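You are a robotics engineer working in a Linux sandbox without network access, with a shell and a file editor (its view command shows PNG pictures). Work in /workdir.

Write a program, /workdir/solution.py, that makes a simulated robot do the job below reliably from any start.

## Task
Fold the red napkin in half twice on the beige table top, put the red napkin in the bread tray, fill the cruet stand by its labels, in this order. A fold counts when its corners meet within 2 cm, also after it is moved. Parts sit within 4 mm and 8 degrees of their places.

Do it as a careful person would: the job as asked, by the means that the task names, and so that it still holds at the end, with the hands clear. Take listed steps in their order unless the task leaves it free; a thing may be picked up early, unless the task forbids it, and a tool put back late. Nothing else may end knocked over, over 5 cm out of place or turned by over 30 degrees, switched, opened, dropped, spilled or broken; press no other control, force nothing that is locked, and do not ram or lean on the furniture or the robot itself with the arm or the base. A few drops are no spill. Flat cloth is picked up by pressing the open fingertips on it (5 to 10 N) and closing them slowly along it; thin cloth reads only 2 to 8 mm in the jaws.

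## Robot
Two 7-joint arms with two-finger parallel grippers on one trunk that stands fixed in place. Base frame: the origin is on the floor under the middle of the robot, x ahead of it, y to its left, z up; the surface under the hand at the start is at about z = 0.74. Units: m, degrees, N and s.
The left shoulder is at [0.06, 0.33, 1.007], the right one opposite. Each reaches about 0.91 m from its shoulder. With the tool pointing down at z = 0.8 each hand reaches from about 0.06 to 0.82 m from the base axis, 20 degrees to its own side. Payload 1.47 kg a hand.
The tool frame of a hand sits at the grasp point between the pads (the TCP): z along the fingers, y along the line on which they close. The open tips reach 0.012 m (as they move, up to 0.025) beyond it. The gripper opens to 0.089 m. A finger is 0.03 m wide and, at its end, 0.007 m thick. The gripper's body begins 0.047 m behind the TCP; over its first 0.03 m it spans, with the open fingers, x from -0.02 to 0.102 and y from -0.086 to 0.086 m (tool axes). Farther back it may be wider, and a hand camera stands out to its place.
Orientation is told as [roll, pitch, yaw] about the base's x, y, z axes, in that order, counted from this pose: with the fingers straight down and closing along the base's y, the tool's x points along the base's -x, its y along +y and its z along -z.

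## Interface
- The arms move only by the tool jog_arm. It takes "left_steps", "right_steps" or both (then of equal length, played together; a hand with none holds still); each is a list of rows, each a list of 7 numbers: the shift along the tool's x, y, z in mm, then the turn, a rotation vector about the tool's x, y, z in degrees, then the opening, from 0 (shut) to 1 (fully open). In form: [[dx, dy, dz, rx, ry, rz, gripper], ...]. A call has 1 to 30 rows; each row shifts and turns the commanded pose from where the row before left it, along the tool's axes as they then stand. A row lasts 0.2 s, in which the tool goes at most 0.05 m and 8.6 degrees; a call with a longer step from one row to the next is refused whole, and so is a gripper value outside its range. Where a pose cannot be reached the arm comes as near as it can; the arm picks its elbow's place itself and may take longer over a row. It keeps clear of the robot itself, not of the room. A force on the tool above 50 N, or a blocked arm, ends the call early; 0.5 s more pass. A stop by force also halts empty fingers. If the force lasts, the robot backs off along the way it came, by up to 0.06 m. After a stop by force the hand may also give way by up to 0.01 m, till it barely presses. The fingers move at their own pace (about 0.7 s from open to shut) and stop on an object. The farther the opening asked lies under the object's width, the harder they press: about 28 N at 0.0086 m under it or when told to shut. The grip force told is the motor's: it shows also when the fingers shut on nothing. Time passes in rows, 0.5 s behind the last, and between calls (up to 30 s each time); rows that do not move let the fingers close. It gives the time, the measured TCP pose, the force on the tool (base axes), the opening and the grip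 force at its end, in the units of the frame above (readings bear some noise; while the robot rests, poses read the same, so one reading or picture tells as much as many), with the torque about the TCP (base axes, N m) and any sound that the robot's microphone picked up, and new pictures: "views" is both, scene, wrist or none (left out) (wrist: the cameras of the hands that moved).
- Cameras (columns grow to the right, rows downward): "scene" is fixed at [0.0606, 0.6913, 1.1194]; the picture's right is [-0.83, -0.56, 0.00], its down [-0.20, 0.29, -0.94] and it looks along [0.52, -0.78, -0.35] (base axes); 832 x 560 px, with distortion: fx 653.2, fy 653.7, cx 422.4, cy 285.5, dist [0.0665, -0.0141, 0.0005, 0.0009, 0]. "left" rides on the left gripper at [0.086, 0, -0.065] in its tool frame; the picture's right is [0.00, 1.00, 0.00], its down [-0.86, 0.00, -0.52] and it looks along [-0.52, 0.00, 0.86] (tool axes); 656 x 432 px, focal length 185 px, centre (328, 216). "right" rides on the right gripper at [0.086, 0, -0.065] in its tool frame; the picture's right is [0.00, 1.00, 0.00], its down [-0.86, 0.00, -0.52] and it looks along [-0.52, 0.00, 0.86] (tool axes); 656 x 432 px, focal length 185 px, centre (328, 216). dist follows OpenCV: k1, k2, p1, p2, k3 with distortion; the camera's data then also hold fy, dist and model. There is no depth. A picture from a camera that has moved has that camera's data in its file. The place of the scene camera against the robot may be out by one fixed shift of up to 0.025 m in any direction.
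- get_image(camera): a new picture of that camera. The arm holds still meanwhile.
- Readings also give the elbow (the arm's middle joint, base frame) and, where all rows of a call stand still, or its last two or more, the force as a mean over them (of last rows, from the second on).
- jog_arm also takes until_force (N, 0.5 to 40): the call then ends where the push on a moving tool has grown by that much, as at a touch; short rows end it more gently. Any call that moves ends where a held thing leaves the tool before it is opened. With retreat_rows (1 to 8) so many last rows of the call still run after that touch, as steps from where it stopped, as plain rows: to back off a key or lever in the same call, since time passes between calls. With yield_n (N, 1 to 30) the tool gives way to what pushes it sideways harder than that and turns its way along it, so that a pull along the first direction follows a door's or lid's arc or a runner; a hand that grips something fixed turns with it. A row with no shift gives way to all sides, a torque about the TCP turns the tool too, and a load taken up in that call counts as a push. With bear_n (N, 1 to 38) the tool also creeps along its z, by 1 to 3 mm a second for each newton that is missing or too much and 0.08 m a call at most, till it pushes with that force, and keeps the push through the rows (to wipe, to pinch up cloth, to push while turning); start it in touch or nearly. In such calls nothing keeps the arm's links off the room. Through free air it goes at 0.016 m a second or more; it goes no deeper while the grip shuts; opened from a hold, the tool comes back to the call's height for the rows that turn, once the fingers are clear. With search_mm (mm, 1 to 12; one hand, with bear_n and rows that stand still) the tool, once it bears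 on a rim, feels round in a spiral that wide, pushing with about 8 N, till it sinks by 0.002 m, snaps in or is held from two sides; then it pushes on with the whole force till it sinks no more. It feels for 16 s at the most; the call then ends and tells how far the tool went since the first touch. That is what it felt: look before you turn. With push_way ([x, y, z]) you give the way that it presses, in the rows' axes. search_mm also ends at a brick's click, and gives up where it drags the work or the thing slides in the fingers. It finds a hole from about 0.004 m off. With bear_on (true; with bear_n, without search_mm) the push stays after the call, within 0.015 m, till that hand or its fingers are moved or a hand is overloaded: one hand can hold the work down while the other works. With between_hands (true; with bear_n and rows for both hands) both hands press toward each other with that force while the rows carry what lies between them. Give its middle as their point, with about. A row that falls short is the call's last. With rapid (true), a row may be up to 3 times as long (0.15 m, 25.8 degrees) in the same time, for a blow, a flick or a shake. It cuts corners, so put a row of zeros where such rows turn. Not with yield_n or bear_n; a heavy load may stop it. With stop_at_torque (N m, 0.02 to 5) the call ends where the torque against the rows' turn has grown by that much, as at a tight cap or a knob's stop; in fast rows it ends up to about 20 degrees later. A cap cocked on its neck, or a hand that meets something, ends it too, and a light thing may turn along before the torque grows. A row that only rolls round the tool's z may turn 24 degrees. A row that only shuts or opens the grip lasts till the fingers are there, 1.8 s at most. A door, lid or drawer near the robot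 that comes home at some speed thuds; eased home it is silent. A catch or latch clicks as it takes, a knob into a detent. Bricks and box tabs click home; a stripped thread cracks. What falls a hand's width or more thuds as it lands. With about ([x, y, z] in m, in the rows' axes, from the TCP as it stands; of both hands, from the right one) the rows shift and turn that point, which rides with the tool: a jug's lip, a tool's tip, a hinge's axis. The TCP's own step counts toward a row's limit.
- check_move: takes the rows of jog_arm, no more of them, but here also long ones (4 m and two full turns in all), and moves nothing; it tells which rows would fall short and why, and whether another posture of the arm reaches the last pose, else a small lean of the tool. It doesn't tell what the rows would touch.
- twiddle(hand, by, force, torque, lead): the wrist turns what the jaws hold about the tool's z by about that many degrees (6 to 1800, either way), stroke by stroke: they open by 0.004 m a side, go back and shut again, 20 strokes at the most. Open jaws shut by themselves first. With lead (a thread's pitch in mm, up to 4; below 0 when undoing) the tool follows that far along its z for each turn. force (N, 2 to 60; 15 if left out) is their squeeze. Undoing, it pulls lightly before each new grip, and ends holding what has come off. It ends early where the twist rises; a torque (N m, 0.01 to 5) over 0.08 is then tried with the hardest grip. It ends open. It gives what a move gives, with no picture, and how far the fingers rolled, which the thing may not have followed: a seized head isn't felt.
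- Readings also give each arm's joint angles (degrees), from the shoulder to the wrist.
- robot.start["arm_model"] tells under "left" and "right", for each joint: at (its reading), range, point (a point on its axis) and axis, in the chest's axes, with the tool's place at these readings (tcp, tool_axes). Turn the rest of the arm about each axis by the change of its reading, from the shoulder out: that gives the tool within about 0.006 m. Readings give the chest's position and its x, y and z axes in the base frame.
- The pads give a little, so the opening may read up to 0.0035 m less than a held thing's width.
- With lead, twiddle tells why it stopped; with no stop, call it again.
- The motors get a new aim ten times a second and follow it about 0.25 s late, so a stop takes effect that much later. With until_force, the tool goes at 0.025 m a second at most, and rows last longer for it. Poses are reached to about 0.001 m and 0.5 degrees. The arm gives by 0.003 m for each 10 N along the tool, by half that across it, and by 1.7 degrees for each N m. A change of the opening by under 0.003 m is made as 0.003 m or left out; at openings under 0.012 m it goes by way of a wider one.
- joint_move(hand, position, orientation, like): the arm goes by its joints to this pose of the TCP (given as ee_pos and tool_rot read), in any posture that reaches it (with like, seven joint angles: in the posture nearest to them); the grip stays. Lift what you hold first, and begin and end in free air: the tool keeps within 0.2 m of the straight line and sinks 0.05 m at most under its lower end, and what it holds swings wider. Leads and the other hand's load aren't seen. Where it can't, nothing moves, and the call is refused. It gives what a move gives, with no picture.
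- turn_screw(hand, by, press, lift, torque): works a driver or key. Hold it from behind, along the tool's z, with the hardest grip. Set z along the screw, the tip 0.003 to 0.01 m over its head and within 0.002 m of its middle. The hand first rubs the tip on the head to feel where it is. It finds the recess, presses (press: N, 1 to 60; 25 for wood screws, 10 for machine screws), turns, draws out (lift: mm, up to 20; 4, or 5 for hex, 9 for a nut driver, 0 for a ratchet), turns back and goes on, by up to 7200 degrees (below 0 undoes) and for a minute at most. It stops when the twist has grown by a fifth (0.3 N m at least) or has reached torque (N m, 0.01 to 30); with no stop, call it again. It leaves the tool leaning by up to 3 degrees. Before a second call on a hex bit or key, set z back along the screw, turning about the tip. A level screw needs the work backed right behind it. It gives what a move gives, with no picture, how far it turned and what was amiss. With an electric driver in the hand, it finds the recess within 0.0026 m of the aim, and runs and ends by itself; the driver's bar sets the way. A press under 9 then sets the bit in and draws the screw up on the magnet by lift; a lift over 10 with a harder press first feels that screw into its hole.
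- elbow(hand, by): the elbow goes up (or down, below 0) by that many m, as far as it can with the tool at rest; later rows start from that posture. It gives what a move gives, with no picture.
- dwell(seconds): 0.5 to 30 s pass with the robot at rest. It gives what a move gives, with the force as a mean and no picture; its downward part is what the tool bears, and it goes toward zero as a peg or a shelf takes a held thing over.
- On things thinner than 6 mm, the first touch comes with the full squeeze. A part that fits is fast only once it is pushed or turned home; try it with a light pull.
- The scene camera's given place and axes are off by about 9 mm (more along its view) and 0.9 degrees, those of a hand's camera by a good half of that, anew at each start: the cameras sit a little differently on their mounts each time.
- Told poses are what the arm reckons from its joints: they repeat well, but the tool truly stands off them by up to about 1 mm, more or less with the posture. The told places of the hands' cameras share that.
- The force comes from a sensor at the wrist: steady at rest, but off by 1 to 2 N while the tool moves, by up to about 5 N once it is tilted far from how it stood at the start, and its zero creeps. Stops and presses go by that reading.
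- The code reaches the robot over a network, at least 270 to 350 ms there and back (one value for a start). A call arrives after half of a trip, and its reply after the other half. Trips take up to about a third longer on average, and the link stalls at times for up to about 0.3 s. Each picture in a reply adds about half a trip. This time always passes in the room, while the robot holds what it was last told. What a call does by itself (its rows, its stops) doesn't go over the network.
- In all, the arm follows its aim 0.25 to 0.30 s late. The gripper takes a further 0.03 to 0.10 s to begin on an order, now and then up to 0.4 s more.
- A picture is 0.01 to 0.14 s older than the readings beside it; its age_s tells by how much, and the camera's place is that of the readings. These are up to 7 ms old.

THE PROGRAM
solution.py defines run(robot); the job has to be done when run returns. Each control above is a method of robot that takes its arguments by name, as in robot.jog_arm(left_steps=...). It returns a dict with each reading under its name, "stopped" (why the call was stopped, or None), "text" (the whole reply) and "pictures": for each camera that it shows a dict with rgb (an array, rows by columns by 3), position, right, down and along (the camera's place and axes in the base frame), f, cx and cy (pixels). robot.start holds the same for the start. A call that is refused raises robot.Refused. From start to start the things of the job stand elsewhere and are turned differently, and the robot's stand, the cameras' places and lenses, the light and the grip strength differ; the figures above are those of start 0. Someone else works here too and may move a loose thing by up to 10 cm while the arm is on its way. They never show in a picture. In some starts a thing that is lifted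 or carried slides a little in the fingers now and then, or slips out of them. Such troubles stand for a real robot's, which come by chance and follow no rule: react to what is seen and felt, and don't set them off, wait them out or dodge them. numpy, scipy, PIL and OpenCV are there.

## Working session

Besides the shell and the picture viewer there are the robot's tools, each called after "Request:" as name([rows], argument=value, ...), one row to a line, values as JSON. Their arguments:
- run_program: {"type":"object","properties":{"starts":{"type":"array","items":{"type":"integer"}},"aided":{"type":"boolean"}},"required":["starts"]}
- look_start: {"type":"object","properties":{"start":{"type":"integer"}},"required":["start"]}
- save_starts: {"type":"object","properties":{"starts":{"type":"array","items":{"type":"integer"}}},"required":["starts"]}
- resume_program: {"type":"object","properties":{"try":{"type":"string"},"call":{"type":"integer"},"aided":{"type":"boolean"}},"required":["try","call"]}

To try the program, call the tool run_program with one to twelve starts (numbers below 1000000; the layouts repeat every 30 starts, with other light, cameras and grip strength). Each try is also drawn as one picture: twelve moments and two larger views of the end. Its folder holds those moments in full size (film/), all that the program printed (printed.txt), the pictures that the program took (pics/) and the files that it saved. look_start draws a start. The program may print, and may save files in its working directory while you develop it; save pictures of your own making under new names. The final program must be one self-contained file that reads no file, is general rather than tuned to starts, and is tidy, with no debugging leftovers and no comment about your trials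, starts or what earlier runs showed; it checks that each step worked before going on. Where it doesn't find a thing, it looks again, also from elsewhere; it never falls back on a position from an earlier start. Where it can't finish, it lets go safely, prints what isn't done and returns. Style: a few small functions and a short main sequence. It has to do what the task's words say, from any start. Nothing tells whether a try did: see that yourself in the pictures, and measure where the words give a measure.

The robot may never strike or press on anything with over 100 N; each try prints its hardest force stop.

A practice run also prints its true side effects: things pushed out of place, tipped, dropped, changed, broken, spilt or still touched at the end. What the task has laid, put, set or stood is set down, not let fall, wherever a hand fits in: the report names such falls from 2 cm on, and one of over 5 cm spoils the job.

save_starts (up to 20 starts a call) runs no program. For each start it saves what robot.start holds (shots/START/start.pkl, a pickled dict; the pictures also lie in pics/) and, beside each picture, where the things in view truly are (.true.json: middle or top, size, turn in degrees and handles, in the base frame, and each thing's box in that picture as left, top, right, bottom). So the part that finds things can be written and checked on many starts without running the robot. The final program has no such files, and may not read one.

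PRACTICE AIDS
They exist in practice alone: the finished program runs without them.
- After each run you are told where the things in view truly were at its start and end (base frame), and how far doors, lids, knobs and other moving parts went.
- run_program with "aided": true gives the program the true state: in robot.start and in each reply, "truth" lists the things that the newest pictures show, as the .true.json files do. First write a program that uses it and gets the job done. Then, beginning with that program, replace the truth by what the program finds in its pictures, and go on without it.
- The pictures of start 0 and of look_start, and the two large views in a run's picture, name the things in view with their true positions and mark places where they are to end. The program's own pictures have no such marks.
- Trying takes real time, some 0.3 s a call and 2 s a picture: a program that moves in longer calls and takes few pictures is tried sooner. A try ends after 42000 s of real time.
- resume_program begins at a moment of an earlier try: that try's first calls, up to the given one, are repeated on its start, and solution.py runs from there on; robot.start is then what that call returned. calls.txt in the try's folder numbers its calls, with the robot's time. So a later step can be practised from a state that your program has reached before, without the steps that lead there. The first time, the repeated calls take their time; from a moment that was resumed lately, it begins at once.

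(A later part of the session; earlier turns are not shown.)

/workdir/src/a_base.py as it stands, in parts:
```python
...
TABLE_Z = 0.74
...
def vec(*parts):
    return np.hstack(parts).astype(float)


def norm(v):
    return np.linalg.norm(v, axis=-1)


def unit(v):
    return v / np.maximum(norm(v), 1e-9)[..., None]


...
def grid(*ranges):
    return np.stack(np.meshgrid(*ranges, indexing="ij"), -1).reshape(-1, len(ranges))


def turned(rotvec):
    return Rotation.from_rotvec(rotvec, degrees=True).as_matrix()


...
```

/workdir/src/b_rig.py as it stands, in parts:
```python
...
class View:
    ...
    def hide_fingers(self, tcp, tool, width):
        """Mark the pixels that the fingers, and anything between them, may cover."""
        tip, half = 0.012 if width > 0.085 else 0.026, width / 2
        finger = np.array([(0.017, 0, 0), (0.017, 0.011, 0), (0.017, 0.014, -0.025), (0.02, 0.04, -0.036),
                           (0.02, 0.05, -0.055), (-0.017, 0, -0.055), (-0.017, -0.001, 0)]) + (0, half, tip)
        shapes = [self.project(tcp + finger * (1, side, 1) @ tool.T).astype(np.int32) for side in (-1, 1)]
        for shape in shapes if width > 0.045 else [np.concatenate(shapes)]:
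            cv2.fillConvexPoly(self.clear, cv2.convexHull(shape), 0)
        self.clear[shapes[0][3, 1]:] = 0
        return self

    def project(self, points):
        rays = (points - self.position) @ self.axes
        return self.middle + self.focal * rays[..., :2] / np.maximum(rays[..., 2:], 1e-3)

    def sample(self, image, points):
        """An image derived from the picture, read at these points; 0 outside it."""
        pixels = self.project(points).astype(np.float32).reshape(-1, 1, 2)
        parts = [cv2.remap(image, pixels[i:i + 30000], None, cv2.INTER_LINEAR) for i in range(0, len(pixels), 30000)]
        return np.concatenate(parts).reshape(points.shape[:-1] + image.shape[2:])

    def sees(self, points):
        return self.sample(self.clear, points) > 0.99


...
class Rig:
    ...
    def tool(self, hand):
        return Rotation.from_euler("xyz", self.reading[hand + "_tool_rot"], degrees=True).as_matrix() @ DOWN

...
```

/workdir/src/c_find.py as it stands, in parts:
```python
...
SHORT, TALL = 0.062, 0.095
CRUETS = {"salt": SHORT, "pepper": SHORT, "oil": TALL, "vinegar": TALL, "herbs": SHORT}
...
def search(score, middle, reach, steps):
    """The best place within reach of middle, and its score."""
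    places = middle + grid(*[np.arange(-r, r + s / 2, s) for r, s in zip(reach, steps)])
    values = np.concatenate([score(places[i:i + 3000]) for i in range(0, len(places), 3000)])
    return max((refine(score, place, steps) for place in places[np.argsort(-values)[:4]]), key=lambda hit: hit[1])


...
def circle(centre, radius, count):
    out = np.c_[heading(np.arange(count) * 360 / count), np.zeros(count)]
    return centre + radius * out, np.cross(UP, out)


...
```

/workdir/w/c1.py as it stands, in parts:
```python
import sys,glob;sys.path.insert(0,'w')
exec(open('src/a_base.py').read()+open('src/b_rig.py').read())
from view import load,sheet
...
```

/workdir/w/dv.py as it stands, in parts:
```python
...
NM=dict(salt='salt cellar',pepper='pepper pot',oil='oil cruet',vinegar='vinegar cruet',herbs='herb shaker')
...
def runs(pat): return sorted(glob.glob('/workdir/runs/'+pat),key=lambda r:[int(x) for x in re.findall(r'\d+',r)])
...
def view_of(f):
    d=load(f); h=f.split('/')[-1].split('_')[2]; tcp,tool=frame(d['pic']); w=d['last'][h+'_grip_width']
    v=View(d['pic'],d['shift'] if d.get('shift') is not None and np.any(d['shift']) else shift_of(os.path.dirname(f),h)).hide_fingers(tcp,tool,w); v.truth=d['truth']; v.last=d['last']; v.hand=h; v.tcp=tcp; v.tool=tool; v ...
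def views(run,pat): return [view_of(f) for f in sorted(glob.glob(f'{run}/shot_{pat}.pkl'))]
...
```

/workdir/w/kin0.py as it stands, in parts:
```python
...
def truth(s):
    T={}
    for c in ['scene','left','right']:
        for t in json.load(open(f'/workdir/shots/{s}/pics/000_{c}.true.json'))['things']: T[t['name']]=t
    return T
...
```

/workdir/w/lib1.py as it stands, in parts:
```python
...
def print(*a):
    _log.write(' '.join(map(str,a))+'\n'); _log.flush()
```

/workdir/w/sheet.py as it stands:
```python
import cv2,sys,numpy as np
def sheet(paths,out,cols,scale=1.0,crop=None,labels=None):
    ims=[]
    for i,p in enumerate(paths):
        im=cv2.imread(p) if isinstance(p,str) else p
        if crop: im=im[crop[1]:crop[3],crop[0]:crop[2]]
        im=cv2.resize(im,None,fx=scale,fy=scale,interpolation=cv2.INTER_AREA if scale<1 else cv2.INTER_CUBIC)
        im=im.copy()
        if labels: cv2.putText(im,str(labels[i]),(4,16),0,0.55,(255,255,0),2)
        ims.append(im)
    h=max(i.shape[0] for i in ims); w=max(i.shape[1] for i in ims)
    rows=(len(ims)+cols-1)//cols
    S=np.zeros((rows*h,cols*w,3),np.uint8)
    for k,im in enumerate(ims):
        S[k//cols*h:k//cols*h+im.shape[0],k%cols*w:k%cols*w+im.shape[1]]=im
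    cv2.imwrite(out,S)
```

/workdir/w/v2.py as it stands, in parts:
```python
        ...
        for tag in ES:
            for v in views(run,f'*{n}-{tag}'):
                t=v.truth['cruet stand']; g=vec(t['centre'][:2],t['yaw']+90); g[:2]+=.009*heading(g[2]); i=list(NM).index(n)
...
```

View /workdir/w/a.jpg

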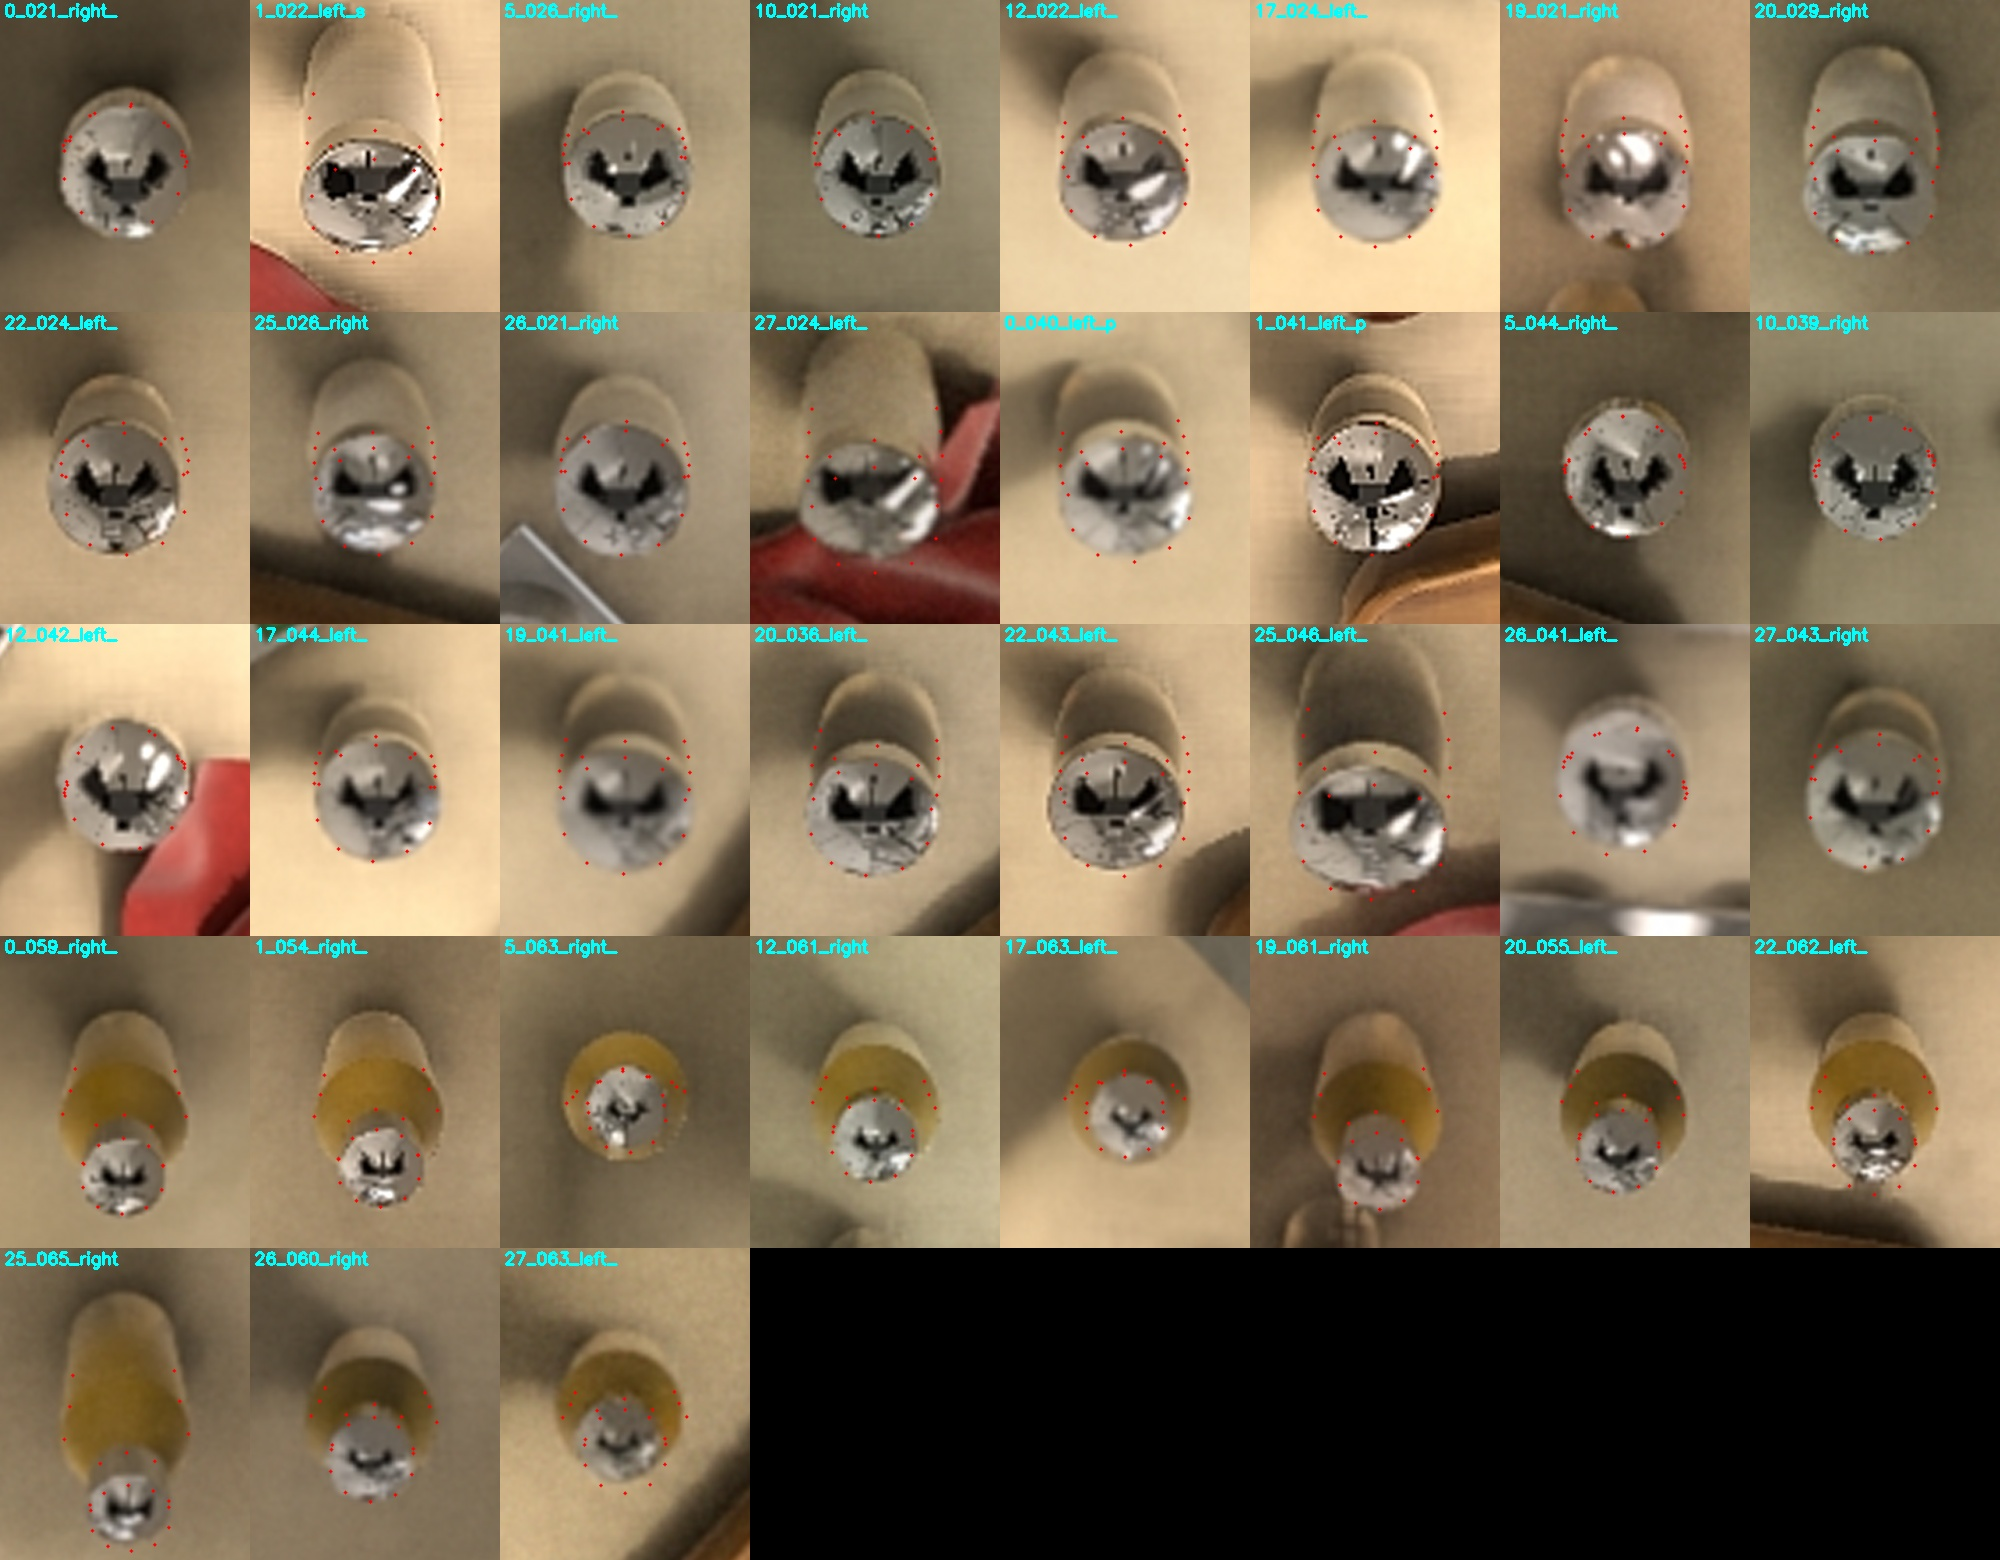

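```bash
cd /workdir; python3 - <<'E'
s=open('src/b_rig.py').read()
s=s.replace('''    def project(self, points):
        rays''','''    def balance(self, table):
        """Measure colours against the table top's, as (brightness, red less green, green less blue)."""
        points = at_height(table + grid(np.arange(-0.35, 0.12, 0.01), np.arange(-0.35, 0.35, 0.01)), TABLE_Z)
        colours = cv2.GaussianBlur(self.tones, (0, 0), 0.6) @ np.float32([[1 / 3, 1, 0], [1 / 3, -1, 1], [1 / 3, 0, -1]])
        self.colours = colours - np.median(self.sample(colours, points)[self.sees(points)], 0)
        self.grey = np.clip((-0.02 - self.colours[..., 1] - self.colours[..., 2]) / 0.12, 0, 1)
        return self

    def project(self, points):
        rays''')
s=s.replace("        self.clear[shapes[0][3, 1]:] = 0\n","        self.clear[shapes[0][4, 1]:] = 0\n")
open('src/b_rig.py','w').write(s)
s=open('src/a_base.py').read()
s=s.replace('''def turned(rotvec):''','''def at_height(places, z):
    return np.concatenate([places[..., :2], np.full(places.shape[:-1] + (1,), z)], -1)


def turned(rotvec):''')
open('src/a_base.py','w').write(s)
s=open('w/dv.py').read()
s=s.replace("v.truth=d['truth'];","v.truth=d['truth']; v.T=vec(v.truth['beige table top']['top'][:2]); v.balance(v.T);")
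open('w/dv.py','w').write(s)
E
cat > w/v7.py <<'E'
exec(open('w/dv.py').read())
def cap_score(views, z, radius, margin):
    ring = circle(vec(0,0,0), 1, 12)[0]
    offsets = np.concatenate([(radius - margin) * ring, (radius + margin) * ring])
    def score(places):
        points = at_height(places, TABLE_Z + z)[:, None] + offsets
        seen = np.array([view.sees(points).all(1) for view in views])
        fits = np.array([view.sample(view.grey, points) @ np.repeat([1, -1], 12) / 12 for view in views])
        return (fits * seen).sum(0) / np.maximum(seen.sum(0), min(len(views), 2))
    return score
V=[(n,v) for run in runs('007*') for n in NM for tag in ('low',) for v in views(run,f'*{n}-{tag}')]
for H,zs,rs in ((SHORT,(.055,.057,.059,.061),(.0125,.0135,.0145)),(TALL,(.089,.091,.093),(.008,.009,.01))):
  for z in zs:
    for r in rs:
        E=[]
        for n,v in V:
            if CRUETS[n]!=H: continue
            g=vec(v.truth[NM[n]]['centre'][:2])
            if norm(g-(v.tcp-v.tool[:,2]*0)[:2])>.04: continue
            b,s=search(cap_score([v],z,r,.0013),g+.001,(.012,.012),vec(.002,.002)); e=(b-g)*1000; E.append([e@unit(v.tool[:2,0]),e@v.tool[:2,1],s,v.hand=='left'])
        E=np.array(E); print(H,z,r,len(E),'L',E[E[:,3]==1,:3].mean(0).round(2),'R',E[E[:,3]==0,:3].mean(0).round(2),'sd',E[:,:3].std(0).round(2),'max',np.abs(E[:,:2]).max(0).round(1),'min s',E[:,2].min().round(2))
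E
python3 w/v7.py
```

```text
0.062 0.055 0.0125 37 L [ 0.06 -1.39  0.61] R [-1.87 -1.62   nan] sd [3.82 2.22  nan] max [21.2 13. ] min s nan
0.062 0.055 0.0135 37 L [-0.38 -0.94  0.79] R [-1.62 -1.28   nan] sd [3.45 2.23  nan] max [20.3 13. ] min s nan
0.062 0.055 0.0145 37 L [-0.45 -0.58  0.67] R [-1.58 -1.09   nan] sd [3.41 2.27  nan] max [19.9 13. ] min s nan
0.062 0.057 0.0125 37 L [ 0.79 -1.13  0.66] R [-1.32 -1.61   nan] sd [3.72 2.22  nan] max [20.3 13. ] min s nan
0.062 0.057 0.0135 37 L [ 0.45 -0.83  0.8 ] R [-1.03 -1.22   nan] sd [3.4  2.21  nan] max [19.4 13. ] min s nan
0.062 0.057 0.0145 37 L [ 0.29 -0.57  0.62] R [-0.87 -0.97   nan] sd [3.19 2.27  nan] max [18.2 13. ] min s nan
0.062 0.059 0.0125 37 L [ 1.65 -1.15  0.71] R [-0.63 -1.49   nan] sd [3.61 2.2   nan] max [18.9 13. ] min s nan
0.062 0.059 0.0135 37 L [ 1.29 -0.82  0.8 ] R [-0.41 -1.19   nan] sd [3.27 2.22  nan] max [17.8 13. ] min s nan
0.062 0.059 0.0145 37 L [ 1.1  -0.61  0.57] R [-0.16 -0.79   nan] sd [3.06 2.32  nan] max [16.8 13. ] min s nan
0.062 0.061 0.0125 37 L [ 2.25 -1.12  0.75] R [ 0.01 -1.44   nan] sd [3.54 2.2   nan] max [17.7 13. ] min s nan
0.062 0.061 0.0135 37 L [ 2.03 -0.68  0.78] R [ 0.27 -1.16   nan] sd [3.19 2.21  nan] max [16.4 13. ] min s nan
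0.062 0.061 0.0145 37 L [ 1.7  -0.74  0.53] R [ 0.53 -0.47   nan] sd [2.97 2.44  nan] max [15.4 13. ] min s nan
0.095 0.089 0.008 22 L [-0.37 -0.83  0.85] R [-0.79 -0.59  0.83] sd [0.99 0.92 0.1 ] max [2.5 2.6] min s 0.48
0.095 0.089 0.009 22 L [-0.28 -0.59  0.78] R [-0.95 -0.49  0.81] sd [0.94 0.78 0.09] max [2.3 2.2] min s 0.57
0.095 0.089 0.01 22 L [-0.21 -0.62  0.46] R [-1.34  0.52  0.49] sd [1.27 1.52 0.06] max [2.7 3.5] min s 0.39
0.095 0.091 0.008 22 L [ 0.36 -0.83  0.87] R [-0.03 -0.62  0.85] sd [0.97 0.9  0.1 ] max [1.7 2.5] min s 0.5
0.095 0.091 0.009 22 L [ 0.47 -0.5   0.74] R [-0.15 -0.42  0.78] sd [0.9  0.77 0.09] max [1.6 2.1] min s 0.56
0.095 0.091 0.01 22 L [ 0.27 -0.53  0.44] R [-0.41  0.82  0.47] sd [1.25 1.65 0.06] max [2.5 3.6] min s 0.38
0.095 0.093 0.008 22 L [ 1.04 -0.69  0.88] R [ 0.76 -0.61  0.87] sd [1.03 0.86 0.09] max [2.8 2.6] min s 0.52
0.095 0.093 0.009 22 L [ 1.15 -0.45  0.7 ] R [ 0.6  -0.35  0.74] sd [0.97 0.82 0.1 ] max [2.5 2.1] min s 0.49
0.095 0.093 0.01 22 L [ 1.22 -0.68  0.42] R [0.37 0.37 0.44] sd [1.53 1.9  0.05] max [3.8 4.2] min s 0.38
numpy/_core/fromnumeric.py:3860: RuntimeWarning: Mean of empty slice.
  return _methods._mean(a, axis=axis, dtype=dtype,
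numpy/_core/_methods.py:136: RuntimeWarning: invalid value encountered in divide
  ret = um.true_divide(
```

```bash
cd /workdir; ls; wc -l src/*.py; cat mk.sh; cat src/a_base.py
```

```text
mk.sh
pics
runs
shots
solution.py
src
start0
w
  149 src/a_base.py
  188 src/b_rig.py
  117 src/c_find.py
   57 src/d_cruets.py
   73 src/dev.py
   95 src/e_napkin.py
  373 src/f_cloth.py
 1052 total
#!/bin/sh
cd /workdir; cat src/[a-h]_*.py src/dev.py w/$1.py > solution.py; python3 -c "import solution" && wc -l solution.py
"""Fold the napkin in half twice, lay it in the bread tray, then fill the cruet stand.

Lengths are in metres and angles in degrees, in the base frame. A hand's pose is
(x, y, z, spin, lean_x, lean_y): spin is the bearing of the camera side of the hand, and
lean is how far the fingers point towards +x and +y instead of straight down.
"""
import itertools

import cv2
import numpy as np
from scipy.ndimage import gaussian_filter1d, map_coordinates, minimum_filter1d
from scipy.optimize import least_squares, linear_sum_assignment
from scipy.spatial.transform import Rotation

HANDS = ("left", "right")
TABLE_Z = 0.74
OPEN = 0.0887
DOWN = np.diag([-1.0, 1.0, -1.0])


class Failed(Exception):
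    """A step could not be finished."""


# ---------------------------------------------------------------- geometry

def vec(*parts):
    return np.hstack(parts).astype(float)


def norm(v):
    return np.linalg.norm(v, axis=-1)


def unit(v):
    return v / np.maximum(norm(v), 1e-9)[..., None]


def heading(angle):
    return np.stack([np.cos(np.radians(angle)), np.sin(np.radians(angle))], -1)


def bearing(v):
    return np.degrees(np.arctan2(v[..., 1], v[..., 0]))


def wrap(angle, middle=0, period=360):
    return (angle - middle + period / 2) % period + middle - period / 2


def grid(*ranges):
    return np.stack(np.meshgrid(*ranges, indexing="ij"), -1).reshape(-1, len(ranges))


def at_height(places, z):
    return np.concatenate([places[..., :2], np.full(places.shape[:-1] + (1,), z)], -1)


def turned(rotvec):
    return Rotation.from_rotvec(rotvec, degrees=True).as_matrix()


def tool_axes(pose):
    """The tool's x, y and z as columns, for one pose or many."""
    spin, lean_x, lean_y = np.moveaxis(pose[..., 3:6], -1, 0)
    return (turned(np.stack([lean_y, -lean_x, 0 * spin], -1))
            @ turned(np.stack([0 * spin, 0 * spin, spin + 180], -1)) @ DOWN)


def box(centre, half, rotvec=(0, 0, 0), rounding=0.0):
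    return vec(centre), vec(half), turned(rotvec), rounding


def distance_to(points, boxes):
    """Signed distance from each point to the nearest box."""
    nearest = np.full(points.shape[:-1], 1.0)
    for centre, half, axes, rounding in boxes:
        out = np.abs((points - centre) @ axes) - half
        nearest = np.minimum(nearest, norm(np.maximum(out, 0)) + np.minimum(out.max(-1), 0) - rounding)
    return nearest


# ---------------------------------------------------------------- kinematics

class Arm:
    """Kinematics and bulk of one arm; every method works on many postures at once."""

    def __init__(self, start, hand):
        model, chest = start["arm_model"][hand], vec(start["chest position"])
        self.sign = 1 if hand == "left" else -1
        self.points, self.axes = np.array(model["point"]) + chest, unit(np.array(model["axis"]))
        self.tcp, self.tool = model["tcp"] + chest, np.array(model["tool_axes"]).T
        self.zero, self.limits = vec(model["at"]), np.array(model["range"]) + [6, -6]
        self.shoulder = self.points[0]

    def forward(self, joints):
        """TCP, tool axes, and the point and axis of each joint."""
        rot, shift = np.tile(np.eye(3), (len(joints), 1, 1)), np.zeros((len(joints), 3))
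        points, axes = [], []
        for point, axis, angle in zip(self.points, self.axes, (joints - self.zero).T):
            points.append(rot @ point + shift)
            axes.append(rot @ axis)
            rot = rot @ turned(np.outer(angle, axis))
            shift = points[-1] - rot @ point
        return rot @ self.tcp + shift, rot @ self.tool, np.stack(points, 1), np.stack(axes, 1)

    def inverse(self, poses, swing):
        """Joint angles with the third one held at swing, and whether they reach the poses."""
        outward, goal = bearing(poses[:, :2] - self.shoulder[:2]), tool_axes(poses)
        joints = np.tile(vec(0, 15, 0, 95, 0, 60, 0), (len(poses), 1))
        joints[:, 2] = swing
        joints[:, 0] = -self.sign * outward - 0.7 * joints[:, 2]
        joints[:, 6] = self.sign * (poses[:, 3] - outward)
        for _ in range(25):
            tcp, tool, points, axes = self.forward(joints)
            error = np.c_[poses[:, :3] - tcp, 0.3 * Rotation.from_matrix(goal @ tool.mT).as_rotvec()]
            slopes = np.concatenate([np.cross(axes, tcp[:, None] - points), 0.3 * axes], 2)
            slopes[:, 2] = 0
            step = np.degrees(slopes @ np.linalg.solve(slopes.mT @ slopes + 2e-4 * np.eye(6), error[..., None]))[..., 0]
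            joints = np.clip(joints + step / np.maximum(1, norm(step) / 30)[:, None], *self.limits.T)
        return joints, (norm(error) < 0.001) & (joints[:, 3] > 30) & (joints[:, 5] > 8)

    def clearance(self, joints, opening, boxes):
        """Least distance from the arm and its hand to the boxes; the arm counts with a margin."""
        tcp, tool, points, axes = self.forward(joints)
        elbow, wrist = points[:, 3], points[:, 5]
        knee = wrist - axes[:, 4] * ((wrist - elbow) * axes[:, 4]).sum(1, keepdims=True)
        spine = np.stack([elbow, knee, 0.7 * knee + 0.3 * wrist, 0.4 * knee + 0.6 * wrist, wrist], 1)
        links = np.concatenate([spine, spine - 0.08 * axes[:, [3, 3, 3, 5, 5]], points[:, 6:]], 1)
        hand, radii = hand_balls(tcp, tool, opening)
        return np.minimum((distance_to(links, boxes) - 0.066).min(1), (distance_to(hand, boxes) - radii).min(1))


def hand_balls(tcp, tool, opening):
    """Centres and radii of balls that cover a hand with its camera."""
    finger = [(x, side * (opening / 2 + y), z, r) for x in (-0.011, 0.011) for side in (-1, 1)
              for y, z, r in ((0.004, 0.02, 0.005), (0.004, 0.005, 0.005), (0.018, -0.018, 0.011),
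                              (0.025, -0.035, 0.012), (0.03, -0.052, 0.012))]
    body = [(0, y, z, 0.04) for y in (-0.022, 0.022) for z in (-0.105, -0.14)]
    balls = np.array(finger + body + [(0.086, 0, -0.07, 0.03), (0.06, 0, -0.11, 0.02)])
    return tcp[..., None, :] + balls[:, :3] @ tool.mT, balls[:, 3]


def furniture(table):
    """Keep-out zones round the table's middle: the cabinet, its handle, the mixer and the leaflet."""
    middle = vec(table, TABLE_Z)
    return [box(middle + (0.25, -0.895, 0), (0.5, 0.5, 2)), box(middle + (-0.28, -0.92, 0), (0.04, 0.5, 0.52)),
            box(middle + (-0.1, 0.75, 0), (0.25, 0.3, 0.2)),
            box(middle + (0.235, 0.035, 0.124), (0.17, 0.285, 0.01), (0, -54, 0))]
```

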